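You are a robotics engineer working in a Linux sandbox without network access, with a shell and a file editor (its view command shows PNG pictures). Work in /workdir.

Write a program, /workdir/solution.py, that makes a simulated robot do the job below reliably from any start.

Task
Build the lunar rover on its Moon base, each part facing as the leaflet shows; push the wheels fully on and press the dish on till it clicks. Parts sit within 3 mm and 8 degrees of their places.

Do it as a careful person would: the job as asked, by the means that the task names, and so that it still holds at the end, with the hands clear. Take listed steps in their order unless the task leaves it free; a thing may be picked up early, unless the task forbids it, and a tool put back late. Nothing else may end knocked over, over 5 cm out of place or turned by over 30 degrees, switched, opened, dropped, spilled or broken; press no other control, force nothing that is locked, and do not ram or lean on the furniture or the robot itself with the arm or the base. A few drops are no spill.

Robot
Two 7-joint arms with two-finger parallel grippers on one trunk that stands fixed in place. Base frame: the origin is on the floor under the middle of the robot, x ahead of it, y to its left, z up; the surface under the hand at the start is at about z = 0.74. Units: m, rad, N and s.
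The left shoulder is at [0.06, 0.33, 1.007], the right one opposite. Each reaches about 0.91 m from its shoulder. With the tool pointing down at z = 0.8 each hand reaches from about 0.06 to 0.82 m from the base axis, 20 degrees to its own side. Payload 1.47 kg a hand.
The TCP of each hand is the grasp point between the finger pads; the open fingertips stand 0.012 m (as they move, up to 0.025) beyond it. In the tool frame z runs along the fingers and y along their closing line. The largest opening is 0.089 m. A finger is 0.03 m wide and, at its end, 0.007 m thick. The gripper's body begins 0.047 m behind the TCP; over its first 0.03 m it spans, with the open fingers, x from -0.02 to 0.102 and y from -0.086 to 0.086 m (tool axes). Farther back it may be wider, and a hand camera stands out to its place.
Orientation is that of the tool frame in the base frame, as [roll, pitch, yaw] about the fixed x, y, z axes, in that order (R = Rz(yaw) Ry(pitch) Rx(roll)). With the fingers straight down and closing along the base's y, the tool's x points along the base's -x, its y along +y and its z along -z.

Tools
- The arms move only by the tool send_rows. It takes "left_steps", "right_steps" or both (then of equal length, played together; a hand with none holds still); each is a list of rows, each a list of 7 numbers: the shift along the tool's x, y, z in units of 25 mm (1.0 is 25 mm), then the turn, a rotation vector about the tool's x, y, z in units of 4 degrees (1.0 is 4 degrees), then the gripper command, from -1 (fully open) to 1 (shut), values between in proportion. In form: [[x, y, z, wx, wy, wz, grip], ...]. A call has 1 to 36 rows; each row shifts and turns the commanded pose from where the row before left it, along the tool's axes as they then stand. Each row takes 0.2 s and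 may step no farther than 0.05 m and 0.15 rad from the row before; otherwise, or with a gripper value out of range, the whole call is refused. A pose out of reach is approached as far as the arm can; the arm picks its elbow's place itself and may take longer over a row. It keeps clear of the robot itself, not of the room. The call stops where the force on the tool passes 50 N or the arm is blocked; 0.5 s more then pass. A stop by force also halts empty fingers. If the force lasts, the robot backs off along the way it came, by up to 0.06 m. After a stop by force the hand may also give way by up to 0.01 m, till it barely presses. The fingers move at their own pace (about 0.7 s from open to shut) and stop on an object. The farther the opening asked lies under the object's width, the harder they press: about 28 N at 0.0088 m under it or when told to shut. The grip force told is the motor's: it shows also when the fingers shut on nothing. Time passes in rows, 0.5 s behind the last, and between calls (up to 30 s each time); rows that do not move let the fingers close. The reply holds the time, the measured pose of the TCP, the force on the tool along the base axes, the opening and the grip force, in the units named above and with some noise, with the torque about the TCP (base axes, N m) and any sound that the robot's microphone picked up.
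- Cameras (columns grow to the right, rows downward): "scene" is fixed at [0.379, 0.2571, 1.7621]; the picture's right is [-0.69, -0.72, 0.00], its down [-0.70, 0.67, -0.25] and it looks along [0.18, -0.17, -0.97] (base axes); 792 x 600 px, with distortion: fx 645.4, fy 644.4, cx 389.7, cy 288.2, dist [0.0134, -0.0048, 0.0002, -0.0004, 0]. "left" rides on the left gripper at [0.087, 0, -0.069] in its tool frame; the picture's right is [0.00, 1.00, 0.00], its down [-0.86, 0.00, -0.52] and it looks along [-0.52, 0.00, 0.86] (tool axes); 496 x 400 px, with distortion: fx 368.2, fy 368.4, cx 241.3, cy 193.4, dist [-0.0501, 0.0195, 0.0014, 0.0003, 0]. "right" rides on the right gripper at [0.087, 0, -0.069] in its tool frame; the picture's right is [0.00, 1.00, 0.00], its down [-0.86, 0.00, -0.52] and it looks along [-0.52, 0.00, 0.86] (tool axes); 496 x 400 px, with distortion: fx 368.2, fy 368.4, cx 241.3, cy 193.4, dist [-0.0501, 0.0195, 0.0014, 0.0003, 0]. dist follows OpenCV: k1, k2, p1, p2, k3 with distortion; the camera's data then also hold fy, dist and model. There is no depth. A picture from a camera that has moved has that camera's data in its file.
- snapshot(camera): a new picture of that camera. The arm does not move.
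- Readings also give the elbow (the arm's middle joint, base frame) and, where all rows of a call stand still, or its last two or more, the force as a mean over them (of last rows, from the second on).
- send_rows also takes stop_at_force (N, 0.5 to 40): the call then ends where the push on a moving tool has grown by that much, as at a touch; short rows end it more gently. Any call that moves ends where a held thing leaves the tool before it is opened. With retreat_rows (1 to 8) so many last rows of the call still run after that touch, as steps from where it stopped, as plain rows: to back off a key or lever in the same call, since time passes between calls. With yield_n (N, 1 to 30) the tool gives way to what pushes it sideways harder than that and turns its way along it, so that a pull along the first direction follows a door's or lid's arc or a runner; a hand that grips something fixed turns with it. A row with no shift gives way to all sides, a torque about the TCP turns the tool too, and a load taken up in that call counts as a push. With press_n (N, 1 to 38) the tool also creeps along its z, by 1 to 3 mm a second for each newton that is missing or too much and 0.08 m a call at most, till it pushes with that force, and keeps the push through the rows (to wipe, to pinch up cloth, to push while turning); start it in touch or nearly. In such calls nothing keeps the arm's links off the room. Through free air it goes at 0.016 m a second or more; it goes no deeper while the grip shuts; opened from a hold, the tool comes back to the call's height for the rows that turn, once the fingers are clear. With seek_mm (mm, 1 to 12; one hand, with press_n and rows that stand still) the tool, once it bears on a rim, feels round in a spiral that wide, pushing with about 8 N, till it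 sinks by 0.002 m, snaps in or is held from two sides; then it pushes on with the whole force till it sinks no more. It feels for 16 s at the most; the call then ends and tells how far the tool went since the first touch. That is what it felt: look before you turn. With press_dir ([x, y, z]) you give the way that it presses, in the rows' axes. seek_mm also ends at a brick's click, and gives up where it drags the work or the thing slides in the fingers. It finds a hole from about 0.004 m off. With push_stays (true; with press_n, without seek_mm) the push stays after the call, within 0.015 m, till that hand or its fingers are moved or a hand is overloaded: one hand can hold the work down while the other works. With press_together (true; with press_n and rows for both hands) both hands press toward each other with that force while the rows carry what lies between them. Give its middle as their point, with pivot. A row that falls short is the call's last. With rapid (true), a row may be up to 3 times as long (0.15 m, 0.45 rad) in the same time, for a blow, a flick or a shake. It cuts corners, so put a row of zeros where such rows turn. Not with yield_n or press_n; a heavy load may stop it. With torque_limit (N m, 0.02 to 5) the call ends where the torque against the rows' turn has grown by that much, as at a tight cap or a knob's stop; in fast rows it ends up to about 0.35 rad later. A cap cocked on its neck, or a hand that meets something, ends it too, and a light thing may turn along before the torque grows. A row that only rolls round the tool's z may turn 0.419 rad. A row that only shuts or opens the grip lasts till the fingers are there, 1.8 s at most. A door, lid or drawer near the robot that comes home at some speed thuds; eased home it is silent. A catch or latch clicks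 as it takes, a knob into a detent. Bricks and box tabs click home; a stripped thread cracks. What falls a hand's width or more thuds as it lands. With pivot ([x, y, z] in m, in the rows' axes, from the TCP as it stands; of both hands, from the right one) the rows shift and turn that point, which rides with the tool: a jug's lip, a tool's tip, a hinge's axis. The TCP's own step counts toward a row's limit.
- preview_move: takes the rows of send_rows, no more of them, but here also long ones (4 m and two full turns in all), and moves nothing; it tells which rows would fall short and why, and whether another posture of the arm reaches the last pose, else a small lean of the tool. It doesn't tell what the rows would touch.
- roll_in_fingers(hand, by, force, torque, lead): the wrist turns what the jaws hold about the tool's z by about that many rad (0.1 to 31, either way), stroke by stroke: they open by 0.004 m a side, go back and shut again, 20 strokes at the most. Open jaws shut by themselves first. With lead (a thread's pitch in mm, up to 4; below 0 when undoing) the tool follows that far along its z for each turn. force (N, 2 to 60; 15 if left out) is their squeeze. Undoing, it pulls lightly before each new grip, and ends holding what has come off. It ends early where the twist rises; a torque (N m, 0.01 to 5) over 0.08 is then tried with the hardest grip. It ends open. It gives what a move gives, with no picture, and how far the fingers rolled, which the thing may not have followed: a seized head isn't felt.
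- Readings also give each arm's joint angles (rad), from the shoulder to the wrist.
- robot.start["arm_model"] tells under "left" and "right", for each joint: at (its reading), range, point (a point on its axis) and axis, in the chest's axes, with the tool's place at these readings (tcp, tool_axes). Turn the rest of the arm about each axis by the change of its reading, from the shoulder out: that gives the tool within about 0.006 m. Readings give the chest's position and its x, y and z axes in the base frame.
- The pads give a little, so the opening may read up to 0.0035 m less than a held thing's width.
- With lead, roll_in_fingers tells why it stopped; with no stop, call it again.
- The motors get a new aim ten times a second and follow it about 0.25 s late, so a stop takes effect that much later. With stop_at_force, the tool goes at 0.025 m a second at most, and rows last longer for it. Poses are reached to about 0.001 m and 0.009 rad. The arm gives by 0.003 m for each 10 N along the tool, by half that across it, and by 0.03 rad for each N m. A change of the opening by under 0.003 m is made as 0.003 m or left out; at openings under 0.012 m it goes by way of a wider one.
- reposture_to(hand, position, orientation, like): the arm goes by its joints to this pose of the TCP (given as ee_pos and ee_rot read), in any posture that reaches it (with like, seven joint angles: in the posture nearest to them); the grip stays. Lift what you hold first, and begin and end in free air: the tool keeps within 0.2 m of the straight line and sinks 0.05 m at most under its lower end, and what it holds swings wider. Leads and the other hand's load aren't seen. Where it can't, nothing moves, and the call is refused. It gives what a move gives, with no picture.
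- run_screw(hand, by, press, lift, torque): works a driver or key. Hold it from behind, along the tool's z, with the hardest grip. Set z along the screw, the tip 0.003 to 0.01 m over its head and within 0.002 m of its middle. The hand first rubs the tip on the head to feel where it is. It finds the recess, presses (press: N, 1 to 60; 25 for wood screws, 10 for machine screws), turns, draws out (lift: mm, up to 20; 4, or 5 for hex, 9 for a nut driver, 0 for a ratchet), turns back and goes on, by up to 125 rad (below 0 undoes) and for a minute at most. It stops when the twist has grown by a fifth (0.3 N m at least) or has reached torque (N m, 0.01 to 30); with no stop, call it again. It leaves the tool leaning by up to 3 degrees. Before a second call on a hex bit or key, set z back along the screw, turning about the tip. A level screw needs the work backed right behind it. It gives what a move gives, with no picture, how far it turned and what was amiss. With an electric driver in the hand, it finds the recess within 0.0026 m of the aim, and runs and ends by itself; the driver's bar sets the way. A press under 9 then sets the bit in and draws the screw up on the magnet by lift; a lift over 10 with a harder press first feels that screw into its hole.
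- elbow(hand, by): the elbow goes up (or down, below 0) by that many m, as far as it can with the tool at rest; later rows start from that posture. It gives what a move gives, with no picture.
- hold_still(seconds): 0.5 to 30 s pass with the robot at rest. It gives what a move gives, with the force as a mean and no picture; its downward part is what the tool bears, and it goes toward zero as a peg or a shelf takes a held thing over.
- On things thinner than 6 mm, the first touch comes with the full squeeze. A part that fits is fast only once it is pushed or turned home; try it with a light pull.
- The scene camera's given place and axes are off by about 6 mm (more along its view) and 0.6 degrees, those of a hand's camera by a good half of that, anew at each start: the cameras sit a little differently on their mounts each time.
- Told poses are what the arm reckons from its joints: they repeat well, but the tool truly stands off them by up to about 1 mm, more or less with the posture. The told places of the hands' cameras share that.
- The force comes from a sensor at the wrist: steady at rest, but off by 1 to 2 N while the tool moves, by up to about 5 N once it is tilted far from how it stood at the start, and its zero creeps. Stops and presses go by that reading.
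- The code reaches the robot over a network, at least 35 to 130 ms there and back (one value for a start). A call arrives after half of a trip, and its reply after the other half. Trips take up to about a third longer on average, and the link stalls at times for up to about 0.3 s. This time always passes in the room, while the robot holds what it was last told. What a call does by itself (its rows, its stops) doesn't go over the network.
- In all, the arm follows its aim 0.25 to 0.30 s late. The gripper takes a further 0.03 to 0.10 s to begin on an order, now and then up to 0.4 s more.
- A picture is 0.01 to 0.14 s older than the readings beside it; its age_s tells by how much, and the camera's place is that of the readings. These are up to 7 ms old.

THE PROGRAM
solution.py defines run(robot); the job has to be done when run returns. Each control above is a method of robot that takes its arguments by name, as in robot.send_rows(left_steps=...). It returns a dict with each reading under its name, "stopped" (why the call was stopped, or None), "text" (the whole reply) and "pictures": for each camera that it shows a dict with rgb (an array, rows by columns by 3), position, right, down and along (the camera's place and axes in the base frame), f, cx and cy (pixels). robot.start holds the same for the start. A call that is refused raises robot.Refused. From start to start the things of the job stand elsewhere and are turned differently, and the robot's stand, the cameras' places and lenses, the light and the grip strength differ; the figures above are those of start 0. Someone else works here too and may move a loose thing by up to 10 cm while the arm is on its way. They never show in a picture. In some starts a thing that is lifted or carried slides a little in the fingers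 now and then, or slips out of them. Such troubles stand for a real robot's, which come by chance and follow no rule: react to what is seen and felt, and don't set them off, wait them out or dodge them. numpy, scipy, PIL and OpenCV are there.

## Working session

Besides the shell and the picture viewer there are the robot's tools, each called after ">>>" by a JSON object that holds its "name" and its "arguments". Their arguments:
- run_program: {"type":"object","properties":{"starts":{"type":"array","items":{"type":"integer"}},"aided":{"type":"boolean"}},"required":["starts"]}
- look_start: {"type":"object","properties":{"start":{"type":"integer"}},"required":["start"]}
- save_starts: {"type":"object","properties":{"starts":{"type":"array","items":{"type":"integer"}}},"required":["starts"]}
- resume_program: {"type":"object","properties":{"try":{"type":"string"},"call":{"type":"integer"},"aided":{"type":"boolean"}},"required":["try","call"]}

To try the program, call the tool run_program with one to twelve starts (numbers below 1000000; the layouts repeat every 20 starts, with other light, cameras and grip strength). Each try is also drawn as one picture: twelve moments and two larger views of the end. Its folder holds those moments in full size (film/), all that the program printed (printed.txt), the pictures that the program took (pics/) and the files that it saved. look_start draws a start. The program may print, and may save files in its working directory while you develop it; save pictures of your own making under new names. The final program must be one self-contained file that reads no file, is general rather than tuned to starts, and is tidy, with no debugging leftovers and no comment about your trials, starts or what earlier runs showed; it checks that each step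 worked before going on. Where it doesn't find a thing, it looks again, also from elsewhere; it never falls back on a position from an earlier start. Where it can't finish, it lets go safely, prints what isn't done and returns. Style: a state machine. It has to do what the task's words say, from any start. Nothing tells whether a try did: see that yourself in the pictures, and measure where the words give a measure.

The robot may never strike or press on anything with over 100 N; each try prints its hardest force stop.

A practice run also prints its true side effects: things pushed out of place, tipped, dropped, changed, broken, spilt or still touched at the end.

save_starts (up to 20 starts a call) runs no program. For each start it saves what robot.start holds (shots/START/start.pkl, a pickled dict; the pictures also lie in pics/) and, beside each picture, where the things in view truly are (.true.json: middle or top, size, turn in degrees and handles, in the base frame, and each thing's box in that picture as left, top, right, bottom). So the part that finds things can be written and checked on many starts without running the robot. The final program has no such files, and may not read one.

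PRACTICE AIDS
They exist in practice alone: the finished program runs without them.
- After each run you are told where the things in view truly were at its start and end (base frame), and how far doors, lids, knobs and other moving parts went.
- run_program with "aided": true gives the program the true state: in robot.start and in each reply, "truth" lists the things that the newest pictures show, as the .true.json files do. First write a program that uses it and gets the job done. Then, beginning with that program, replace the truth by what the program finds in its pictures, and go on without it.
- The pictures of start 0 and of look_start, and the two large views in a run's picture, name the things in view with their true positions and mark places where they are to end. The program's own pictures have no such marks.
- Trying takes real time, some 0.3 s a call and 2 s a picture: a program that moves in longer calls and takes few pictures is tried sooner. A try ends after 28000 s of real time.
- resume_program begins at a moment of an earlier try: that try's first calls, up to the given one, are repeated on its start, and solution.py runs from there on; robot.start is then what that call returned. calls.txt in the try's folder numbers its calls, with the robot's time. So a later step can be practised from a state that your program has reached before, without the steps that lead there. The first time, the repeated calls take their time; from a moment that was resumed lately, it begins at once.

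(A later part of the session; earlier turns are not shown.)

```bash
cd /workdir/dev && cat p5_find.py
```

```text
# ---------------------------------------------------------------- finding the parts

CELL, LAYER = 2.5 * MM, 6 * MM
GRID = np.stack(np.meshgrid(np.arange(0.22, 0.92, CELL), np.arange(-0.6, 0.7, CELL), 0, indexing="ij"), -1)[:, :, 0]
MARGIN = 62  # cells round the grid, for the largest part to lie on
STANDING = (4, 4, 0.1, 0.1, 0.1, 5)  # slack of a thing that stands on a known floor: mm and degrees
ANY_WAY = (3, 3, 3, 6, 6, 6)  # and of one that may lie askew
SURE = dict.fromkeys(SHAPES, 0.35) | {"seat": 0.28, "mast": 0.17}  # the least score of a part from near by
LIKELY = 0.13  # the least score of something worth a closer look


def likeness(thing, view, others, slack=STANDING, **search):
    """Fits a thing where it lies; gives its pose, how well edges and paints agree, and how much of it shows."""
    pose, support = locate_in(frame(thing.middle), thing, view, slack, others, **search)
    agreement, shown = painted(thing.shape, pose, view, others)
    return pose, support * (0.3 + 0.7 * agreement), shown


def from_above(shape, pose):
    """The edges and faces of a shape near the origin that show from straight above."""
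    picture = {"rgb": np.zeros((400, 400, 3)), "f": 1000, "cx": 200, "cy": 200, "right": EY, "down": EX, "along": -EZ}
    view = View(picture, EZ, OPEN, np.eye(4))
    local, nothing = inverse(frame(EZ, view.pose[:3, :3])) @ pose, np.zeros((0, 3, 3))
    spacing = max(2.0, np.ptp(shape.cloud, axis=0).max() / MM / 28)
    return Trace(shape, local, view, nothing, spacing), Skin(shape, local, view, nothing)


def cells_of(points):
    return np.rint((points[..., :2] - GRID[0, 0, :2]) / CELL).astype(np.int32)


def footprint(things):
    """The cells that these things cover."""
    mask = np.zeros(GRID.shape[:2], np.uint8)
    for thing in things:
        cv2.fillConvexPoly(mask, cv2.convexHull(cells_of(thing.cloud)[:, ::-1]), 1)
    return mask > 0


def uprightness(kind, pose):
    """The cosine of a part's tilt from the way that it goes on the rover."""
    return np.hypot(*pose[2, 1:3]) if kind == "wheel" else pose[2, 2]


def upright(thing):
    return uprightness(thing.kind, thing.pose) > 0.97


def overlap(thing, other):
    """Whether two things are too near for both to be there."""
    return np.linalg.norm(np.r_[thing.cloud, [thing.middle]][:, :2] - other.middle[:2], axis=1).min() < 6 * MM


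def credit(thing, doubts):
    """Less than 1 by the number of times that such a part couldn't be taken from there."""
    return 0.8 ** sum(doubt.kind == thing.kind and overlap(thing, doubt) for doubt in doubts)


class Overview:
    """What several views show together: maps of the table's edges and paints, layer by layer."""

    def __init__(self, views):
        self.views, self.layers = views, {}
        self.stacks = []
        for view in views:
            turn = int(round(np.arctan2(view.pose[0, 0], view.pose[1, 0]) * 8 / np.pi))
            edges = [blur(item, 1) for item in np.roll(view.edges, turn, 0)]
            self.stacks.append(np.uint8(255 * np.array([*edges, *view.paints]) * view.free))

    def fuse(self, stacks, height):
        """The means of the views' maps on the grid at that height."""
        total = 0
        for view, stack in zip(self.views, stacks):
            coarse = view.project(GRID[::4, ::4] + (1.5 * CELL, 1.5 * CELL, height))
            pixels = cv2.resize(coarse.astype(np.float32), GRID.shape[1::-1])
            total = total + np.array([cv2.remap(item, pixels, None, cv2.INTER_LINEAR) for item in [*stack, view.free]])
        return total[:-1] / (total[-1] + 0.3)

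    def layer(self, index):
        """Edges in eight directions and the six paints, at that many layers over the trays' floor."""
        if index not in self.layers:
            maps = np.uint8(self.fuse(self.stacks, FLOORS[1] + index * LAYER) + 0.5)
            self.layers[index] = np.pad(maps, ((0, 0), (MARGIN, MARGIN), (MARGIN, MARGIN)))
        return self.layers[index]

    def correlate(self, points, channels, weights, corner, size):
        """For each cell of a window, the weighted mean of the maps at these points round it."""
        mean = np.zeros(size, np.float32)
        cells = np.rint(points / (CELL, CELL, LAYER)).astype(int) + (*(corner + MARGIN), 0)
        for (x, y, z), channel, share in zip(cells, channels, weights / np.cumsum(weights)):
            cv2.accumulateWeighted(self.layer(z)[channel, x:x + size[0], y:y + size[1]], mean, share)
        return mean / 255

    def candidates(self, model, floor, region, count):
        """Where a thing may lie on a floor the way that the model does, each place with its likeliest turns."""
        rest = shifted(model.pose, -model.middle * (1, 1, 0))
        trace, skin = from_above(model.shape, rest)
        period = 360 // np.sum(symmetries(model.kind)[:, :3, :3] @ rest[2, :3] @ rest[2, :3] > 0.999)
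        yaws = np.arange(0, period, 4 if model.kind in ("base", "chassis") else 15) * DEG
        across, few = np.arctan2(trace.normal[:, 1], trace.normal[:, 0]), slice(None, None, len(skin.points) // 40 + 1)
        cells = np.argwhere(region)
        corner, size = window = cells.min(0), np.ptp(cells, axis=0) + 1
        lengthwise, scores = np.cos(2 * across) > 0, np.empty((len(yaws), *size), np.float32)
        for k, yaw in enumerate(yaws):
            pose = planar(0, 0, floor - FLOORS[1], yaw) @ rest
            directions = np.rint((across - yaw) * 8 / np.pi).astype(int) % 8
            one, other = (self.correlate(apply(pose, trace.points[half]), directions[half], trace.weight[half], *window)
                          for half in (lengthwise, ~lengthwise))
            paints = self.correlate(apply(pose, skin.points[few]), 8 + skin.paints[few], skin.weight[few], *window)
            scores[k] = np.sqrt(one * other) * (0.15 + 0.85 * paints)
        scores *= region[corner[0]:corner[0] + size[0], corner[1]:corner[1] + size[1]]
        best, found = scores.max(0), []
        peaks = np.argwhere((best == cv2.dilate(best, np.ones((11, 11), np.uint8))) & (best > 0))
        for peak in peaks[np.argsort(-best[tuple(peaks.T)])[:count]]:
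            low = np.maximum(peak - 4, 0)
            near = scores[:, low[0]:peak[0] + 5, low[1]:peak[1] + 5]
            tops = near.max((1, 2))
            for k in np.flatnonzero(tops >= np.max([np.roll(tops, 1), np.roll(tops, -1)], 0).clip(0.8 * tops.max())):
                cell = corner + low + np.unravel_index(np.argmax(near[k]), near[k].shape)
                pose = planar(*GRID[tuple(cell)][:2], floor, yaws[k]) @ rest
                found.append((tops[k], Thing(model.kind, pose, model.shape)))
        return found

    def facing(self, point, radius):
        """The views that show what lies round a point, the best first."""
        ring = point + np.r_[circle(radius, 0, 2, 8), np.zeros((1, 3))]
        shown = [view.shows(ring[None]).mean() - 0.1 * np.linalg.norm(view.project(point) / view.size - 0.5)
                 for view in self.views]
        return [self.views[k] for k in np.argsort(shown)[::-1] if shown[k] > 0.45]

    def weigh(self, thing, others):
        """Fits a thing in every view that shows it, sets it to their mean and gives its score."""
        size = np.ptp(thing.shape.cloud, axis=0).max()
        fits = [likeness(thing, view, others, reach=4) for view in self.facing(thing.middle, size / 3)]
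        if not fits:
            return 0.0
        poses, scores, shown = map(np.array, zip(*fits))
        weights = shown * (scores + 0.1)
        middle = frame(thing.middle)
        twists = [twist_of(inverse(middle) @ pose @ inverse(thing.pose) @ middle) for pose in poses]
        thing.pose = middle @ nudge(np.average(twists, 0, weights + 1e-9)) @ inverse(middle) @ thing.pose
        return weights @ scores / (weights.sum() + 0.05)

    @cached_property
    def wood(self):
        """The cells of the table's bare top."""
        return blur(self.fuse([[view.wood * view.free] for view in self.views], TABLE)[0], 2) > 0.05

    @cached_property
    def table(self):
        """The cells of the table and of what lies on it, short of what stands at its back."""
        cells = np.uint8(cv2.morphologyEx(np.uint8(self.wood), cv2.MORPH_OPEN, np.ones((3, 3), np.uint8)))
        return (np.cumsum(cells[::-1], 0)[::-1] > 3) & (np.cumsum(cells.mean(1) > 0.3) > 3)[:, None]

    def spots(self):
        """Roomy places on the bare table, those that both arms reach best first."""
        bare = self.wood & self.table & (np.cumsum(self.table, 0) * CELL > 0.045)  # its front face looks like its top
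        room = cv2.distanceTransform(np.pad(np.uint8(bare), 1), cv2.DIST_L2, 5)[1:-1, 1:-1] * CELL
        spots = GRID[::4, ::4][room[::4, ::4] > 0.036] + EZ * TABLE
        return spots[np.argsort(np.hypot(spots[:, 0], np.abs(spots[:, 1]) + 0.33))]

    def on_table(self, thing):
        """Whether a thing stands on the table's own top rather than in a tray."""
        foot = thing.cloud[thing.cloud[:, 2] < thing.cloud[:, 2].min() + 5 * MM]
        ring = circle(np.linalg.norm(foot - foot.mean(0), axis=1).max() + 6 * MM, 0, 2, 24) + foot.mean(0)
        shown = [view.shows(ring[None])[0] * ~hidden(apply(inverse(view.pose), ring), view.blockers([thing]))
                 for view in self.views]
        wood = [lookup(view.wood, view.project(ring[None]))[0] for view in self.views]
        return np.sum(np.multiply(shown, wood)) > 0.15 * np.sum(shown)

    def trust(self, thing, doubts):
        """How likely it is beforehand that a thing lies there like that."""
        cell = tuple(np.clip(cells_of(thing.middle), 0, np.array(GRID.shape[:2]) - 1))
        return (1.0 if upright(thing) else 0.7) * (1.0 if self.table[cell] else 0.6) * credit(thing, doubts)

    def search(self, models, floors, count, known, doubts):
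        """Up to that many things that lie like one of the models, each on one of the floors (height and cells)."""
        trials = [trial for model in models for floor, region in floors if region.any()
                  for trial in self.candidates(model, floor, region, count + 5)]
        trials.sort(key=lambda trial: -trial[0] * self.trust(trial[1], doubts) ** 2)
        places = []
        while trials and len(places) < count + 3:
            first = trials[0][1]
            rivals = sorted((trial for trial in trials if overlap(first, trial[1])), key=lambda trial: -trial[0])
            trials = [trial for trial in trials[1:] if trial not in rivals]
            weighed = [(np.sqrt(score * self.weigh(thing, known)), thing)
                       for score, thing in rivals[:5] if score > 0.7 * rivals[0][0]]
            places.append(max(weighed, key=lambda trial: trial[0] * (1.0 if upright(trial[1]) else 0.95)))
        found = []
        for score, thing in sorted(places, key=lambda trial: -trial[0] * self.trust(trial[1], doubts)):
            if score > LIKELY and len(found) < count and not any(overlap(thing, other) for other in found):
                found.append(thing)
        return found

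    def loose_parts(self, wanted, standing, doubts):
        """Finds so many parts of each kind; they may have fallen on the base or the chassis that stand there."""
        found = []
        for kind in ("chassis", "wheel", "fender", "seat", "dish", "camera", "console", "mast"):
            if not wanted[kind]:
                continue
            free, floors = ~footprint(standing[2:] + found), []
            for carrier, top in reversed(list(zip(standing, (15 * MM, 33.7 * MM)))):
                floors.append((carrier.pose[2, 3] + top, free & footprint([carrier])))
                free &= ~footprint([carrier])
            propped = [np.eye(4)] * (kind == "fender")  # its tray keeps a fender from leaning over
            models = [Thing(kind, rest) for rest in propped + rests(kind)]
            for thing in self.search(models, floors + [(FLOORS[1], free)], wanted[kind], standing + found, doubts):
                if thing.cloud[:, 2].min() < FLOORS[1] + 3 * MM:
                    floor = FLOORS[not self.on_table(thing)]
                    thing.pose = shifted(thing.pose, EZ * (floor - thing.cloud[:, 2].min()))
                found.append(thing)
        return found


def nearest_like(kind, pose, other):
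    """Of the poses in which a part looks the same, the one turned least from another."""
    return min(pose @ symmetries(kind), key=lambda like: gap_between(like, other)[1])


def half_turn(thing):
    about = frame(thing.middle)
    return Thing(thing.kind, about @ planar(0, 0, 0, np.pi) @ inverse(about) @ thing.pose)


def closer_look(thing, view, others):
    """The pose and score of a part from near by; it may also lie the other way round, or leaning."""
    search = {"reach": 30, "turns": (-6, -3, 0, 3, 6)}
    pose, score, _ = likeness(thing, view, others, **search)
    for option, slack, margin in ((half_turn(thing), STANDING, 1.15), (Thing(thing.kind, pose), ANY_WAY, 1.3)):
        other, better, _ = likeness(option, view, others, slack, **search)
        if better > margin * score:
            pose, score = other, better
    return nearest_like(thing.kind, pose, thing.pose), score


def clearly_better(fit, other):
    return fit[1] > 1.12 * other[1] + 0.02


def seen_in_place(thing, views, others):
    """Fits a part to the views, in its place unless it clearly sits otherwise; gives its pose and support."""
    home = refine(thing.shape, thing.pose, views, (0.5, 0.5, 0.5, 1.5, 1.5, 1.5), others, sigmas=(2, 1.5, 1, 0.8))
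    starts = [locate(thing.shape, thing.pose, view, ANY_WAY, others)[0] for view in views]
    if thing.kind == "console":
        starts.append(half_turn(thing).pose)
    best = max((refine(thing.shape, start, views, ANY_WAY, others) for start in starts), key=lambda fit: fit[1])
    return best if clearly_better(best, home) else home
```

```bash
cd /workdir/dev && cat p4_fit.py p3_view.py
```

```text
# ---------------------------------------------------------------- fitting shapes to pictures

def slopes(trace, local, view):
    """How far each point of a trace moves across its edge with each of the shape's six motions."""
    steps = view.pixels(apply(local, trace.points)[:, None] + 1e-5 * np.eye(3)) - trace.pixels[:, None]
    slope = np.einsum("nki,ni->nk", steps, trace.normal) / 1e-5 @ local[:3, :3]
    return np.c_[slope, np.cross(trace.points, slope)]


def match(trace, view, sigma):
    """The offset of the picture's edge from each point of a trace, and how much to trust it."""
    limit = max(2.0, np.ceil(2.5 * sigma))
    offsets = np.arange(-limit, limit + 0.01, 0.5)
    step, level = trace.contrast(view, offsets)
    strength = (step / (level + 40))[:, 1:-1]
    clear = strength ** 2 / (strength ** 2 + 0.08 ** 2)
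    clear *= (step[:, 1:-1] >= step[:, :-2]) & (step[:, 1:-1] > step[:, 2:])
    best = np.argmax(clear * np.sqrt(strength) * np.exp(-0.5 * (offsets[1:-1] / sigma) ** 2), 1)
    rows = np.arange(len(best))
    before, peak, after = (step[rows, best + k] for k in range(3))
    vertex = 0.25 * (before - after) / np.minimum(before - 2 * peak + after, -1e-6)
    offset = offsets[best + 1] + np.clip(vertex, -0.5, 0.5)
    return offset, clear[rows, best] * np.exp(-0.5 * (offset / sigma) ** 2)


def refine(shape, pose, views, slack, others=(), prior=None, sigmas=(3, 2, 1.5, 1, 0.8)):
    """Fits a shape's pose to the views' edges; slack is how far it may go (mm and degrees, own axes).

    Gives the pose and its support: the share of the shape's edges that the pictures bear out.
    """
    stiffness = np.diag(1 / (np.array(slack, float) * np.repeat((MM, DEG), 3)) ** 2)
    blockers = [view.blockers(others) if others is not None else np.zeros((0, 3, 3)) for view in views]
    to_prior, support = inverse(pose if prior is None else prior), 0.0
    for sigma in sigmas:
        normal, pull = stiffness.copy(), -stiffness @ twist_of(to_prior @ pose)
        found = expected = 0.0
        for view, blocker in zip(views, blockers):
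            local = inverse(view.pose) @ pose
            trace = Trace(shape, local, view, blocker)
            if len(trace.points) < 8:
                continue
            offset, trust = match(trace, view, sigma)
            slope = slopes(trace, local, view)
            weighted = slope.T * (trust * trace.weight) / max(sigma, 1.0) ** 2
            normal += weighted @ slope
            pull += weighted @ offset
            found += trust @ trace.weight
            expected += trace.weight.sum()
        pose = pose @ nudge(np.linalg.solve(normal, pull))
        support = found / (expected + 5)
    return pose, support


def shift_scores(maps, layers, pixels, weight, reach):
    """The weighted sum of maps[layer] over the pixels, for each shift of them all by up to reach."""
    steps = np.arange(-reach, reach + 1)
    x, y = (np.clip(np.rint(pixels[:, k, None]).astype(int) + steps, 0, maps.shape[2 - k] - 1) for k in (0, 1))
    return np.tensordot(weight, maps[layers[:, None, None], y[:, :, None], x[:, None, :]], 1)


def edge_scores(trace, view, reach):
    layers = np.rint(np.arctan2(trace.normal[:, 1], trace.normal[:, 0]) * 8 / np.pi).astype(int) % 8
    return shift_scores(view.edges, layers, trace.pixels, trace.weight / (trace.weight.sum() + 5), reach)


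def best_shift(scores):
    row, column = np.unravel_index(np.argmax(scores), scores.shape)
    return scores[row, column], np.array([column, row]) - len(scores) // 2


def slide(pose, point, view, shift, normal=EZ):
    """Moves a pose within a plane so that this point of it goes by that many pixels in the view."""
    basis = np.linalg.svd(normal[None])[2][1:]
    pixel = view.project(point)
    slope = (view.project(point + MM * basis) - pixel) / MM
    return shifted(pose, np.linalg.lstsq(slope.T, shift, rcond=0.15)[0] @ basis)


def locate(shape, pose, view, slack, others=(), reach=20, turns=(0,), axis=EZ, shifts=(np.zeros(3),), tries=1):
    """Finds a shape near a pose, and gives its pose and support.

    Tries these shifts and turns about the axis, each up to reach pixels across it; refines the best.
    """
    blockers, to_camera, trials = view.blockers(others), inverse(view.pose), []
    for angle, offset in product(turns, shifts):
        turned = frame(pose[:3, 3] + offset, rot(axis * angle * DEG) @ pose[:3, :3])
        trace = Trace(shape, to_camera @ turned, view, blockers, 4)
        if len(trace.points) >= 8:
            score, shift = best_shift(edge_scores(trace, view, reach))
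            trials.append((score, slide(turned, apply(turned, trace.points.mean(0)), view, shift, axis)))
    starts = [pose] + [start for _, start in sorted(trials, key=lambda trial: -trial[0])[:tries]]
    return max((refine(shape, start, [view], slack, others) for start in starts), key=lambda fit: fit[1])


def locate_in(axes, thing, view, slack, others=(), **search):
    """locate with the slack and the turns counted about other axes than the thing's own."""
    offset = inverse(axes) @ thing.pose
    axes, support = locate(Shape().add(thing.shape, offset), axes, view, slack, others, **search)
    return axes @ offset, support


def painted(shape, pose, view, others=()):
    """How well a shape's paints agree with the view, and how much of the shape shows."""
    skin = Skin(shape, inverse(view.pose) @ pose, view, view.blockers(others))
    return skin.scores(view, 0).item(), skin.shown


def calibrate(views):
    """How the camera truly sits on its mount, from the open fingers in these views; None if they don't show."""
    view = copy(views[0])
    view.rgb, view.tool, view.eye = np.max([item.rgb for item in views], 0), inverse(MOUNT), np.eye(4)
    marks = Shape().add(finger_marks(np.mean([item.opening for item in views])), view.tool)
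    slack, nominal = (3, 3, 3, 0.3, 0.3, 0.3), np.eye(4)
    starts = [frame((x * MM, y * MM, 0)) for x in (-4, 0, 4) for y in (-4, 0, 4)]
    pose, support = max((refine(marks, start, [view], slack, None, nominal, (9, 6, 4, 3, 2, 1.5, 1, 1))
                         for start in starts), key=lambda fit: fit[1])
    return inverse(pose) if support > 0.5 else None
# ---------------------------------------------------------------- pictures

class View:
    """A hand camera's picture, with its lens and the pose of the tool that carried it."""

    def __init__(self, picture, position, opening, eye):
        self.rgb = blur(picture["rgb"], 0.6)
        self.size = np.array(self.rgb.shape[1::-1])
        self.focal = np.array([picture["f"], picture.get("fy", picture["f"])], float)
        self.centre = np.array([picture["cx"], picture["cy"]], float)
        self.dist = np.array(picture.get("dist", np.zeros(5)), float)
        axes = Rotation.from_matrix(np.array([picture["right"], picture["down"], picture["along"]], float).T)
        self.tool = frame(position, axes.as_matrix() @ MOUNT[:3, :3].T)
        self.opening, self.eye = opening, eye

    @property
    def pose(self):
        return self.tool @ MOUNT @ self.eye

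    def blockers(self, things=()):
        """The triangles of the fingers and of these things, in the camera's axes."""
        to_camera = inverse(self.pose)
        return np.concatenate([apply(to_camera @ self.tool, fingers_shape(self.opening).tris)]
                              + [apply(to_camera @ thing.pose, thing.shape.tris) for thing in things])

    def pixels(self, points):
        """Pixels of points given in the camera's axes."""
        depth = np.maximum(points[..., 2], 1e-3)
        x, y = np.clip(points[..., 0] / depth, -1.2, 1.2), np.clip(points[..., 1] / depth, -1.2, 1.2)
        k1, k2, p1, p2, k3 = self.dist
        rr = x * x + y * y
        gain = 1 + rr * (k1 + rr * (k2 + rr * k3))
        return np.stack([x * gain + 2 * p1 * x * y + p2 * (rr + 2 * x * x),
                         y * gain + p1 * (rr + 2 * y * y) + 2 * p2 * x * y], -1) * self.focal + self.centre

    def project(self, points):
        return self.pixels(apply(inverse(self.pose), points))

    def inside(self, pixels, border=3):
        return np.all((pixels >= border) & (pixels <= self.size - 1 - border), -1)

    def on_plane(self, pixels, height):
        """Where the rays of these pixels meet a level plane."""
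        matrix = np.array([[self.focal[0], 0, self.centre[0]], [0, self.focal[1], self.centre[1]], [0, 0, 1]])
        flat = cv2.undistortPoints(np.array(pixels, float).reshape(-1, 1, 2), matrix, self.dist).reshape(-1, 2)
        pose = self.pose
        rays = np.c_[flat, np.ones(len(flat))] @ pose[:3, :3].T
        return pose[:3, 3] + rays * (height - pose[2, 3]) / np.minimum(rays[:, 2:], -0.05)

    @cached_property
    def edges(self):
        """For eight directions, how clearly each pixel lies on or next to an edge across that direction."""
        gx, gy = (cv2.Sobel(self.rgb, -1, k, 1 - k, scale=1 / 8) for k in (1, 0))
        xx, xy, yy = (np.sum(a * b, 2) for a, b in ((gx, gx), (gx, gy), (gy, gy)))
        energy, heading = xx + yy, np.arctan2(2 * xy, xx - yy)
        clear = energy / (energy + (0.06 * (self.rgb.mean(2) + 40)) ** 2)
        maps = [clear * np.maximum(np.cos(heading - k * np.pi / 4), 0) ** 2 for k in range(8)]
        return np.array([blur(item, 0.8) for item in maps])

    @cached_property
    def tint(self):
        """Red and blue against green, as logarithms."""
        return np.log((self.rgb[..., ::2] + 8) / (self.rgb[..., 1:2] + 8))

    @cached_property
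    def paints(self):
        """For each paint, how much each pixel looks like it."""
        red, blue, light = self.tint[..., 0], self.tint[..., 1], self.rgb.max(2)
        colour = blur(np.hypot(red + 0.03, blue - 0.03), 1)
        size = int(0.05 * self.focal[0] / max(self.pose[2, 3] - TABLE - 0.03, 0.1)) | 1
        around = cv2.morphologyEx(blur(light, 2), cv2.MORPH_CLOSE, np.ones((size, size), np.uint8))
        dark, plain = ramp(light / (around + 1), 0.75, 0.5), ramp(colour, 0.34, 0.22)
        usual = cv2.medianBlur(np.clip(colour * 400, 0, 255).astype(np.uint8), size) / 400
        white = ramp(usual - colour, 0.01, 0.05) * plain * (1 - dark)
        orange = ramp(red + 0.12 * ramp(light, 240, 253), 0.32, 0.44)
        gold = ramp(blue, -0.48, -0.68) * ramp(red, 0.46, 0.36)
        return np.array([white, plain, dark * (1 - orange) * (1 - gold), orange, ramp(blue, 0.1, 0.22), gold],
                        np.float32)

    @cached_property
    def wood(self):
        """From 1 where the table's top shows (the commonest warm colour) to -1 where it doesn't; 0 in glare."""
        warmth = blur(self.tint[..., 0] - self.tint[..., 1], 1)
        usual = np.median(np.r_[warmth[(warmth > 0.33) & (warmth < 0.75)], 0.45])
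        wood = ramp(np.abs(warmth - usual), 0.18, 0.11)
        return (wood - (1 - wood) * ramp(self.rgb[..., 0], 252, 240)).astype(np.float32)

    @cached_property
    def free(self):
        """Which pixels the fingers leave free."""
        columns, rows = np.meshgrid(*(np.arange(2, size, 4) for size in self.size))
        rays = np.c_[(np.c_[columns.ravel(), rows.ravel()] - self.centre) / self.focal, np.ones(rows.size)]
        mask = ~hidden(rays, self.blockers()).reshape(rows.shape)
        return cv2.resize(cv2.erode(mask.astype(np.float32), np.ones((3, 3))), self.rgb.shape[1::-1])

    def shows(self, points):
        """How free the view of these points is."""
        pixels = self.project(points)
        return lookup(self.free, pixels) * self.inside(pixels)


def blur(image, sigma):
    return cv2.GaussianBlur(np.asarray(image, np.float32), (0, 0), sigma)


def ramp(values, nothing, full):
    return np.clip((values - nothing) / (full - nothing), 0, 1)


def lookup(image, pixels):
    pixels = pixels.astype(np.float32)
    return cv2.remap(image, pixels[..., 0], pixels[..., 1], cv2.INTER_LINEAR, borderMode=cv2.BORDER_REPLICATE)


class Trace:
    """Points along the edges of a shape that a view should show."""

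    def __init__(self, shape, local, view, blockers, spacing=3.0):
        eye = inverse(local)[:3, 3]
        facing = np.einsum("eki,ei->ek", shape.normals, unit(eye - shape.ends.mean(1)))
        rim = (facing[:, 0] > 0) != (facing[:, 1] > 0)
        weight = np.where(rim, shape.outline, shape.crease * (facing.min(1) > 0.12))
        edges = np.flatnonzero(weight > 0)
        ends = view.pixels(apply(local, shape.ends[edges]))
        reach = np.r_[0, np.cumsum(np.minimum(np.linalg.norm(ends[:, 1] - ends[:, 0], axis=1), 600))]
        marks = np.arange(spacing / 2, reach[-1], spacing)
        index = np.searchsorted(reach, marks) - 1
        edge, share = edges[index], (marks - reach[index]) / np.diff(reach)[index]
        way = shape.ends[edge, 1] - shape.ends[edge, 0]
        points = shape.ends[edge, 0] + way * share[:, None]
        seen = apply(local, points)
        pixels = view.pixels(seen)
        keep = view.inside(pixels) & (seen[:, 2] > 0.03)
        keep[keep] = ~hidden(seen[keep], np.r_[apply(local, shape.tris), blockers])
        self.points, self.pixels, self.weight = points[keep], pixels[keep], weight[edge[keep]]
        ahead = view.pixels(apply(local, self.points + 0.1 * MM * unit(way[keep]))) - self.pixels
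        self.normal = unit(ahead[:, ::-1] * (1, -1))

    def contrast(self, view, offsets):
        """The picture's step and brightness at each offset (pixels, half a pixel apart) across each point."""
        offsets = np.r_[offsets[0] - 1, offsets[0] - 0.5, offsets, offsets[-1] + 0.5, offsets[-1] + 1]
        across = self.pixels[:, None] + offsets[None, :, None] * self.normal[:, None]
        along = self.normal[:, None, ::-1] * (1, -1)
        colour = sum(lookup(view.rgb, across + k * along) for k in (-1.2, 0, 1.2)) / 3
        step = colour[:, 3:-1] - colour[:, 1:-3]
        return np.linalg.norm(step, axis=2), (colour[:, 4:] + colour[:, :-4]).mean(2) / 2


class Skin:
    """Points on the faces of a shape that a view should show, with their paints."""

    def __init__(self, shape, local, view, blockers):
        points, normals, paints = shape.specks
        seen = apply(local, points)
        facing, pixels = -np.sum(normals @ local[:3, :3].T * unit(seen), 1), view.pixels(seen)
        keep = facing > 0.1
        keep[keep] = ~hidden(seen[keep], apply(local, shape.tris))
        whole = keep.sum()
        keep[keep] = view.inside(pixels[keep]) & ~hidden(seen[keep], blockers)
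        self.points, self.pixels, self.paints = points[keep], pixels[keep], paints[keep]
        self.shown = keep.sum() / max(whole, 1)
        share = np.bincount(self.paints, facing[keep], 6)[self.paints]
        self.weight = facing[keep] / np.sqrt(share)
        self.weight /= self.weight.sum() + 1e-9

    def scores(self, view, reach):
        return shift_scores(view.paints, self.paints, self.pixels, self.weight, reach)
```

```bash
cd /workdir/dev && cat p6_arm.py p2_models.py
```

```text
# ---------------------------------------------------------------- the arms

UPPER_ARM, FOREARM = 0.298, 0.351
GIVE = 0.3 * MM  # how far the arm gives for each newton
MAX_PRESS = 39  # N
HAND_BALLS = np.array([(0, 0, 0, 25), (0, 0, -40, 45), (0, 40, -85, 45), (0, -40, -85, 45), (80, 0, -70, 35),
                       (0, 0, -140, 50), (0, 0, -195, 50), (0, 0, -247, 55)]) * MM


def pointing(lean, spin):
    """The tool's axes when it is headed by spin and then leant from straight down by lean."""
    return rot(lean) @ rot(EZ * spin) @ DOWN


def lean_of(poses):
    axis = np.cross(-EZ, poses[..., :3, 2])
    return unit(axis) * np.arctan2(np.linalg.norm(axis, axis=-1), -poses[..., 2, 2])[..., None]


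def spin_of(poses):
    upright = np.swapaxes(rot(lean_of(poses)), -1, -2) @ poses[..., :3, :3] @ DOWN
    return np.arctan2(upright[..., 1, 0], upright[..., 0, 0])


def corner(side, other, opposite):
    """The angle between two sides of a triangle."""
    return np.arccos(np.clip((side ** 2 + other ** 2 - opposite ** 2) / (2 * side * other), -1, 1))


class Arm:
    """One arm with its gripper and camera. Rows are steps from the pose last asked for: that is aim."""

    def __init__(self, robot, name):
        self.robot, self.name, self.reply = robot, name, robot.start
        self.side = 1 if name == "left" else -1
        self.shoulder = np.array([0.06, 0.33 * self.side, self.reply["chest position"][2]])
        self.aim = self.home = self.tool
        self.parking = frame((0.42, 0.43 * self.side, 1.04), pointing((0, 0, 0), np.pi))
        self.grip = -1.0
        self.eye = np.eye(4)
        self.zero = np.zeros(3)  # what the wrist read before its last touch

    def read(self, what):
        return np.array(self.reply[f"{self.name}_{what}"], float)

    @property
    def tool(self):
        return frame(self.read("ee_pos"), Rotation.from_euler("xyz", self.read("ee_rot")).as_matrix())

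    @property
    def opening(self):
        return float(self.read("opening"))

    @property
    def force(self):
        return self.read("wrist_force")

    def wrist(self, poses):
        """Where the wrist is for these tool poses, seen from the shoulder."""
        along = poses[..., :3, 2]
        back = self.shoulder - (poses[..., :3, 3] - 0.247 * along)
        return 0.076 * unit(back - np.sum(back * along, -1, keepdims=True) * along) - back

    def balls(self, pose):
        """Hand and forearm at a tool pose, as balls: their middles and radii."""
        wrist = self.wrist(pose)
        out, angle = unit(wrist), corner(UPPER_ARM, np.linalg.norm(wrist), FOREARM)
        elbow = UPPER_ARM * (np.cos(angle) * out + np.sin(angle) * unit(EZ - out[2] * out))
        return (np.r_[apply(pose, HAND_BALLS[:, :3]), self.shoulder + np.linspace(wrist, elbow, 6)],
                np.r_[HAND_BALLS[:, 3], np.full(6, 0.06)])

    def posture(self, poses):
        """For tool poses: how far the wrist is from the shoulder, its roll from one stop, and the spin for that."""
        out = self.wrist(poses)
        bearing = np.arctan2(out[..., 1], out[..., 0])
        roll = (self.side * (spin_of(poses) - bearing)) % (2 * np.pi)
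        return np.linalg.norm(out, axis=-1), roll, bearing + self.side * roll

    def joints(self, pose, spin):
        """Roughly the joint angles that give a tool pose with the elbow up."""
        wrist = self.wrist(pose)
        reach, bearing = np.linalg.norm(wrist), np.arctan2(wrist[1], wrist[0])
        shoulder = np.arccos(wrist[2] / reach) - corner(UPPER_ARM, reach, FOREARM) - 10.2 * DEG
        elbow = 202.9 * DEG - corner(UPPER_ARM, FOREARM, reach)
        lean = np.arcsin(pose[:2, 2] @ unit(wrist[:2]))
        return np.array([-self.side * bearing, shoulder, 0, elbow, 0, np.pi - shoulder - elbow - lean,
                         self.side * (spin - bearing) - np.pi])

    @property
    def spin(self):
        """The tool's heading, with the whole turns that the wrist has made."""
        _, roll, spin = self.posture(self.aim)
        turns = round((self.read("joint angles")[6] + np.pi - roll) / (2 * np.pi))
        return spin + self.side * 2 * np.pi * turns

    def row(self, start, end):
        twist = twist_of(inverse(start) @ end)
        return [*(twist[:3] / 0.025).tolist(), *(twist[3:] / (4 * DEG)).tolist(), self.grip]

    def arrive(self, reply, goal):
        """Takes in the reply to a move; tells whether the tool got to its goal."""
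        self.reply = reply
        distance, angle = gap_between(goal, self.tool)
        arrived = not reply["stopped"] and distance < 4 * MM and angle < 2.5 * DEG
        self.aim = goal @ nudge(twist_of(inverse(goal) @ self.tool) * (0.5 if arrived else 1.0))
        return arrived

    def send(self, poses, **options):
        """Goes through the poses, a row to each; tells whether it got to the last."""
        for first in range(0, len(poses), 36):
            chain = [self.aim] + poses[first:first + 36]
            rows = [self.row(start, end) for start, end in zip(chain, chain[1:])]
            if not self.arrive(self.robot.send_rows(**{f"{self.name}_steps": rows}, **options), chain[-1]):
                return False
        return True

    def path(self, start, goals, pace=0.035):
        """Poses in straight lines through the goals, turning the way round that the wrist allows."""
        poses, spin = [], self.spin if start is self.aim else self.posture(start)[2]
        for goal in goals:
            turn = wrap(spin_of(goal) - spin)
            if abs(turn) > 10 * DEG:
                turn = self.posture(goal)[2] - spin
            shift, lean = goal[:3, 3] - start[:3, 3], lean_of(goal) - lean_of(start)
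            count = int(max(np.linalg.norm(shift) / pace, (abs(turn) + np.linalg.norm(lean)) / 0.145)) + 1
            for share in np.arange(1, count + 1) / count:
                axes = pointing(lean_of(start) + share * lean, spin + share * turn)
                poses.append(frame(start[:3, 3] + share * shift, axes))
            poses.append(goal)
            start, spin = goal, spin + turn
        return poses

    def glide(self, *goals, pace=0.035, **options):
        return self.send(self.path(self.aim, goals, pace), **options)

    def swing(self, goal):
        """Goes through free air in short stages by the joints, so that the elbow stays up."""
        poses = self.path(self.aim, [goal], pace=0.01)
        spins = np.unwrap([self.spin, *spin_of(np.array(poses))])[1:]
        stages = int(gap_between(self.aim, goal)[0] / 0.13) + 1
        for k in np.arange(1, stages + 1) * len(poses) // stages - 1:
            angles = Rotation.from_matrix(poses[k][:3, :3]).as_euler("xyz")
            try:
                reply = self.robot.reposture_to(hand=self.name, position=poses[k][:3, 3].tolist(),
                                                orientation=angles.tolist(),
                                                like=self.joints(poses[k], spins[k]).tolist())
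            except self.robot.Refused:
                return self.glide(goal)
            if not self.arrive(reply, poses[k]) and reply["stopped"]:
                return False
        return self.send([goal])

    def settle(self, goal):
        """Takes out the last millimetre by what the arm reads."""
        for _ in range(2):
            distance, angle = gap_between(goal, self.tool)
            if distance > 0.6 * MM or angle > 0.7 * DEG:
                self.aim = self.tool
                self.send([goal])

    def touch(self, goal, leeway=5 * MM):
        """Comes straight down on something; tells whether it is felt at the goal, or no more than leeway sooner."""
        self.glide(shifted(goal, EZ * (self.aim[2, 3] - goal[2, 3])))
        self.zero = self.force
        self.glide(shifted(goal, EZ * 2 * MM), pace=0.003, stop_at_force=2)
        for _ in range(9):
            if self.force[2] - self.zero[2] > 0.9:
                return self.tool[2, 3] - goal[2, 3] < leeway
            self.send([shifted(self.aim, -EZ * 0.7 * MM)])
        return False

    def creep(self, way, step):
        """A small step along a way, giving way to what pushes from the side."""
        aside = np.cross(np.cross(way, self.force - self.zero), way)
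        self.send([shifted(self.aim, way * step + aside * 0.5 * MM / max(1.0, np.linalg.norm(aside)))])

        """The fingers go that far apart with the next rows; 0 grips."""
        self.grip = float(np.clip(1 - 2 * opening / OPEN, -1, 1))

    def spread(self, opening):
        self.set_grip(opening)
        self.send([self.aim])

    def pause(self):
        self.reply = self.robot.hold_still(seconds=0.5)

    def look(self):
        self.pause()
        picture = self.robot.snapshot(camera=self.name)["pictures"][self.name]
        return View(picture, self.read("ee_pos"), self.opening, self.eye)

    def viewpoint(self, target, distance, roll, slant):
        """The tool pose whose camera looks at the target from that far, slant off straight down."""
        out = np.array(target) - self.shoulder
        heading = np.arctan2(out[1], out[0]) + self.side * roll
        camera = rot(EZ * heading) @ rot(EY * (CAMERA_PITCH - slant)) @ DOWN @ MOUNT[:3, :3]
        return frame(target - distance * camera[:, 2], camera) @ inverse(MOUNT)


def push(arms, shifts, rows=1):
    """Shifts several hands at once; tells whether a click was heard."""
    steps = {f"{arm.name}_steps": [arm.row(arm.tool, shifted(arm.tool, shift / rows))] * rows
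             for arm, shift in zip(arms, shifts)}
    reply = arms[0].robot.send_rows(**steps)
    for arm in arms:
        arm.reply = reply
        arm.aim = arm.tool
    return any(sound in str(reply.get("heard")) for sound in ("click", "snap"))


def press_down(holder, presser):
    """Presses harder step by step until it clicks, the holder keeping the balance; tells whether it clicked."""
    arms, lowest, clicked = (holder, presser), presser.tool[2, 3] - 7 * MM, False
    for _ in range(50):
        hold, load = (arm.force - arm.zero for arm in arms)
        if clicked or load[2] > MAX_PRESS or presser.tool[2, 3] < lowest:
            break
        steps = np.clip((0.6 * load[2] + 3.5 - hold[2]) * GIVE, -0.5 * MM, MM), 0.7 * MM * (hold[2] > 0.5 * load[2])
        clicked = push(arms, [force * (1, 1, 0) * GIVE / 4 - EZ * step for force, step in zip((hold, load), steps)])
    push(arms, [EZ * (arm.force - arm.zero)[2] * GIVE for arm in arms], rows=8)
    push(arms, [EZ * 0.024] * 2, rows=8)
    return clicked
# ---------------------------------------------------------------- the kit
# Every part has its origin under the middle of its socket; +y is the rover's rear.

def trapezoid(front_half, rear_half, front, rear, z):
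    return [(-front_half, front, z), (front_half, front, z), (rear_half, rear, z), (-rear_half, rear, z)]


def base_shape():
    shape = Shape().box((-84.9, 84.9), (-124.5, 124.5), (0, 15), GREY, crease=1.0)
    shape.loft([trapezoid(16.8, 27.1, -45.8, 40.1, 15), trapezoid(16.8, 27.1, -45.8, 40.1, 31.3),
                trapezoid(13.8, 23.1, -42.4, 36.6, 31.3), trapezoid(12.4, 21.7, -41, 35.2, 29.9),
                trapezoid(12.4, 21.7, -41, 35.2, 15)], BLACK)
    for x, y, radius in ((-66.9, 97.4, 9.7), (-18.6, 86.1, 6.6), (-18.2, 61.8, 7.5), (-34.4, 44.4, 8.6),
                         (47.2, 75.2, 9.5), (-53.2, 7.3, 6), (37.7, -52.7, 4.6), (-60.6, -90, 5.7),
                         (16.8, -106.4, 9.4)):
        shape.mark(circle(radius, 15, 2, 12) + (x, y, 0), EZ, 0.5, closed=True)
    return shape


def chassis_shape():
    shape = Shape().box((-42.4, 42.4), (-114.9, 99.9), (26.4, 33.7), GREY)
    shape.loft([trapezoid(11.5, 20.5, -40, 34, z) for z in (0, 26.4)], BLACK, crease=0, outline=0.1)
    stud, faint = (33.7, 44), {"crease": 0.4, "outline": 0.4}
    for side in (-1, 1):
        for y in (-68, 68):
            shape.lathe([(3, side * 46.2), (3, side * 65.6), (2, side * 66.6)], GREY, (0, y, 30), 0, 12, crease=0)
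            shape.lathe([(3.9, side * 42.4), (3.9, side * 46.2)], BLACK, (0, y, 30), 0, 12)
            shape.box(span(side * 33, 6.8), span(y, 12.8), stud, GREY, **faint)
        shape.box(span(side * 21, 15.8), span(22, 9.8), stud, GREY, **faint)
    shape.box(span(0, 13.8), span(-20, 6.8), stud, GREY, **faint)
    shape.box(span(24, 7.9), span(-103, 7.9), stud, GREY, **faint)
    shape.lathe([(4.4, stud[0]), (4.4, stud[1])], GREY, (-24, -103, 0), 2, 12, **faint)
    shape.box(span(0, 29.2), (-79.7, -44.6), (33.7, 51.7), GOLD)
    shape.box(span(0, 29.7), (60.3, 93.7), (33.7, 51.6), GREY, **faint)
    for y in (66.1, 69.1, 85.1, 88.1):
        shape.mark([(-15, y, 51.9), (15, y, 51.9)], EZ)
    return shape


def wheel_shape():
    shape = Shape().lathe([(18.4, -5), (18.4, -8.6), (24.5, -8.6), (26.8, -6.6), (26.8, 6.6), (24.5, 8.6),
                           (18.4, 8.6), (18.4, 5)], BLACK, axis=0, sides=36, crease=0)
    shape.lathe([(7, -8.1), (7, 8.1)], GREY, axis=0, sides=16, crease=0.2, outline=0.2)
    for halves in ((17.5, 6), (13.5, 13.5), (6, 17.5)):
        shape.decal((0, 0, 0), (5.1, *halves), GREY)
    for side in (-1, 1):
        shape.mark(circle(18.4, side * 8.6, 0, 24), side * EX, closed=True)
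        shape.mark(circle(3.1, side * 8.1, 0, 12), side * EX, closed=True)
    return shape


def fender_shape():
    shape = Shape().box(span(0, 14.7), span(0, 21.8), (0, 28.3), ORANGE)
    section = ((7.2, 29.7), (33, 29.7), (33, 32.5), (7.2, 32.5))
    return shape.loft([[(x, r * np.sin(a), r * np.cos(a) - 4.2) for x, r in section]
                       for a in np.linspace(-59.4, 59.4, 17) * DEG], ORANGE, crease=0.2)


def seat_shape():
    shape = Shape().box(span(0, 30), span(0, 26), (0, 12), GREY, crease=0.3, outline=0.4)
    shape.box(span(0, 33.5), (-16.5, 16.8), (12, 16.3), BLUE, crease=0.3)
    shape.box(span(0, 33.3), (11.5, 16.9), (16.3, 45), BLUE, crease=0.3)
    for y in (-9.75, -7.45, 1.25, 3.55):
        shape.mark([(-16.7, y, 16.5), (16.7, y, 16.5)], EZ)
    for z in (25.15, 27.45, 35.05, 37.35):
        shape.mark([(-16.7, 11.2, z), (16.7, 11.2, z)], -EY, 0.5)
        shape.mark([(-16.7, 17.2, z), (16.7, 17.2, z)], EY, 0.5)
    return shape


def console_shape():
    shape = Shape().box(span(0, 23.7), span(0, 15.8), (0, 22.5), BLACK, crease=0.1)
    shape.box(span(0, 27.5), span(0, 15.6), (22.5, 41), BLACK, crease=0.2)
    shape.decal((0, 0, 41), (14, 8, 0.1), GREY)
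    for x in (-7, 7):
        shape.mark(circle(4.8, 41, 2, 12) * (1, 0.83, 1) + (x, 2.4, 0), EZ, closed=True)
        shape.mark(circle(4.7, 7.8, 1, 12) + (x, 0, 34.2), EY, closed=True)
        shape.decal((x, 2.4, 41), (4.3, 3.6, 0.1), WHITE).decal((x, 7.8, 34.2), (4.3, 0.1, 4.3), WHITE)
    for x in (-9.2, -3.1, 3.1, 9.2):
        shape.mark(circle(2.4, 41, 2, 4) * (1, 0.83, 1) + (x, -4.8, 0), EZ, 0.5, closed=True)
    return shape


def camera_shape():
    shape = Shape().box(span(0, 17.9), span(0, 17.9), (0, 11.6), GREY)
    shape.box(span(0, 8.5), span(0, 8), (11.6, 22.4), GREY, crease=0.2, outline=0.5)
    shape.box(span(0, 15.4), (-9.7, 13.7), (22.4, 37.4), GOLD)
    return shape.lathe([(5.6, -9.7), (5.6, -20.7)], BLACK, (0, 0, 29.9), 1, 16, crease=0.2)


def mast_shape():
    shape = Shape().lathe([(9.5, 0), (9.5, 12), (5.9, 12), (5.9, 55), (8, 55), (8, 58), (4, 58), (4, 65.2)], WHITE)
    for z in (34.3, 38):
        ring = circle(6.1, z, 2, 16)
        shape.mark(ring, unit((ring + np.roll(ring, -1, 0)) * (1, 1, 0)), 1.5, closed=True)
    return shape


def dish_shape():
    shape = Shape().lathe([(8.9, 0), (8.9, 11)], GREY)
    shape.lathe([(8.9, 11), (17.4, 12), (27, 18.1), (27, 20.8), (17.4, 14.5), (6, 11.9)], GOLD, sides=36, crease=0.3)
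    return shape.lathe([(6, 11.9), (6, 32.6)], GREY)


SHAPES = {"base": base_shape(), "chassis": chassis_shape(), "wheel": wheel_shape(), "fender": fender_shape(),
          "seat": seat_shape(), "console": console_shape(), "camera": camera_shape(), "mast": mast_shape(),
          "dish": dish_shape()}
TABLE = 0.740
FLOORS = (TABLE, TABLE + 4 * MM)  # the table's top and the trays' floor


@lru_cache(None)
def symmetries(kind):
    """The turns that leave a part looking as before."""
    angles = np.arange(0, 360, 15) * DEG
    if kind == "wheel":
        return np.array([frame(rotation=rot(EZ * flip) @ rot(EX * a)) for flip in (0, np.pi) for a in angles])
    if kind in ("mast", "dish"):
        return np.array([frame(rotation=rot(EZ * a)) for a in angles])
    return np.eye(4)[None]


def levelling(up):
    """A turn that brings this direction straight up."""
    return Rotation.align_vectors([EZ, EX], [up, EX + 0.01 * EY], [1e6, 1])[0].as_matrix()


@lru_cache(None)
def rests(kind):
    """The ways that a part can lie on a level top, upright first: poses that put its weight over the origin."""
    tris = SHAPES[kind].tris
    volumes = np.linalg.det(tris)
    weight = 1.15 * volumes @ tris.sum(1) / (4 * volumes.sum())  # the socket at the origin is hollow
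    planes = ConvexHull(tris.reshape(-1, 3)).equations
    downs, heights = planes[:, :3], -planes[:, :3] @ weight - planes[:, 3]
    stable = ((weight + heights[:, None] * downs) @ downs.T + planes[:, 3]).max(1) < 0.02 * MM
    found = []
    for k in sorted(np.flatnonzero(stable), key=lambda k: downs[k, 2]):
        if all((symmetries(kind)[:, :3, :3] @ downs[k] @ pose[2, :3]).min() > -np.cos(12 * DEG) for pose in found):
            axes = levelling(-downs[k])
            found.append(frame(EZ * heights[k] - axes @ weight, axes))
    return found[:1] if kind in ("base", "chassis") else found


@lru_cache(None)
def attitudes(kind):
    """Tilts near enough together for all the ways that a part can lie against things: poses that stand on z = 0."""
    count, found = (2000 if kind == "chassis" else 110), []
    for k in range(count // 50 if kind == "chassis" else count):
        height = 1 - 2 * k / (count - 1)
        up = np.r_[np.sqrt(1 - height ** 2) * np.array([np.cos(2.39996 * k), np.sin(2.39996 * k)]), height]
        if all((symmetries(kind)[:, :3, :3] @ up @ pose[2, :3]).max() < 1 - 3 / count for pose in found):
            axes = levelling(up)
            found.append(frame(-EZ * (SHAPES[kind].cloud @ up).min(), axes))
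    return found


@dataclass(eq=False)
class Thing:
    kind: str
    pose: np.ndarray
    shape: Shape = None

    def __post_init__(self):
        self.shape = self.shape or SHAPES[self.kind]

    @property
    def cloud(self):
        return apply(self.pose, self.shape.cloud)

    @property
    def middle(self):
        return apply(self.pose, self.shape.middle)


@dataclass(eq=False)
class Place:
    """Where a part belongs on its host, the way that it goes on there, and how far."""
    kind: str
    host: str
    pose: np.ndarray
    way: np.ndarray
    depth: float
    part: Thing = None
    done: bool = False


SAG = {"fender": frame((0.3 * MM, 0, 0.55 * MM), rot(EY * 4.5 * DEG))}  # a fender's weight leans it on its stud


def leaflet():
    """The places in the leaflet's order."""
    def stud(kind, x, y, yaw=0.0):
        return Place(kind, "chassis", planar(x * MM, y * MM, 33.7 * MM, yaw), -EZ, 10.4 * MM)

    corners = [(side, y) for side in (-1, 1) for y in (-68, 68)]
    return [Place("chassis", "base", frame(EZ * 15.5 * MM), -EZ, 16 * MM),
            *(Place("wheel", "chassis", frame(np.array([54.5 * side, y, 30]) * MM), -side * EX, 20.4 * MM)
              for side, y in corners),
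            *(stud("fender", 33 * side, y, np.pi * (side < 0)) for side, y in corners),
            stud("seat", -21, 22), stud("seat", 21, 22), stud("console", 0, -20),
            stud("camera", 24, -103), stud("mast", -24, -103),
            Place("dish", "mast", frame(EZ * 58 * MM), -EZ, 7.2 * MM)]


# ---------------------------------------------------------------- the hand

OPEN, EMPTY = 0.0887, 0.002
DOWN = np.diag([-1.0, 1.0, -1.0])
CAMERA_PITCH = 31.1 * DEG
MOUNT = frame((0.087, 0, -0.069), rot(-EY * CAMERA_PITCH) @ rot(EZ * np.pi / 2))


def finger_reach(opening):
    """How far the fingertips stand beyond the TCP."""
    return np.sqrt(0.055 ** 2 - ((opening - 0.0183) / 2) ** 2) - 0.031


@lru_cache(16)
def fingers_shape(opening):
    """Both fingers in the tool's axes, a little larger than they are."""
    tip, inner = finger_reach(opening) / MM, opening / 2 / MM
    shape = Shape()
    for side in (-1, 1):
        shape.box((-16.5, 16.5), (side * (inner - 0.4), side * (inner + 8.5)), (tip - 42, tip + 1), BLACK)
        shape.box((-11, 11), (side * (inner + 1), side * (inner + 18)), (tip - 75, tip - 9), BLACK)
    return shape


def finger_marks(opening):
    """The fingers' edges that the hand's camera sees against the room."""
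    tip, inner = finger_reach(opening) / MM - 0.35, opening / 2 / MM
    shape = Shape()
    for side in (-1, 1):
        pad, joint, back = (side * (inner + y) for y in (0.1, 2, 7.66))
        shape.mark([(-14.3, pad, tip - 27), (-14.3, pad, tip + 0.1), (14.3, pad, tip + 0.1)], -side * EY)
        shape.mark([(15.4, joint, tip - 0.1), (15.4, back, tip - 0.1), (15.4, back, tip - 11)], EX)
    return shape
```

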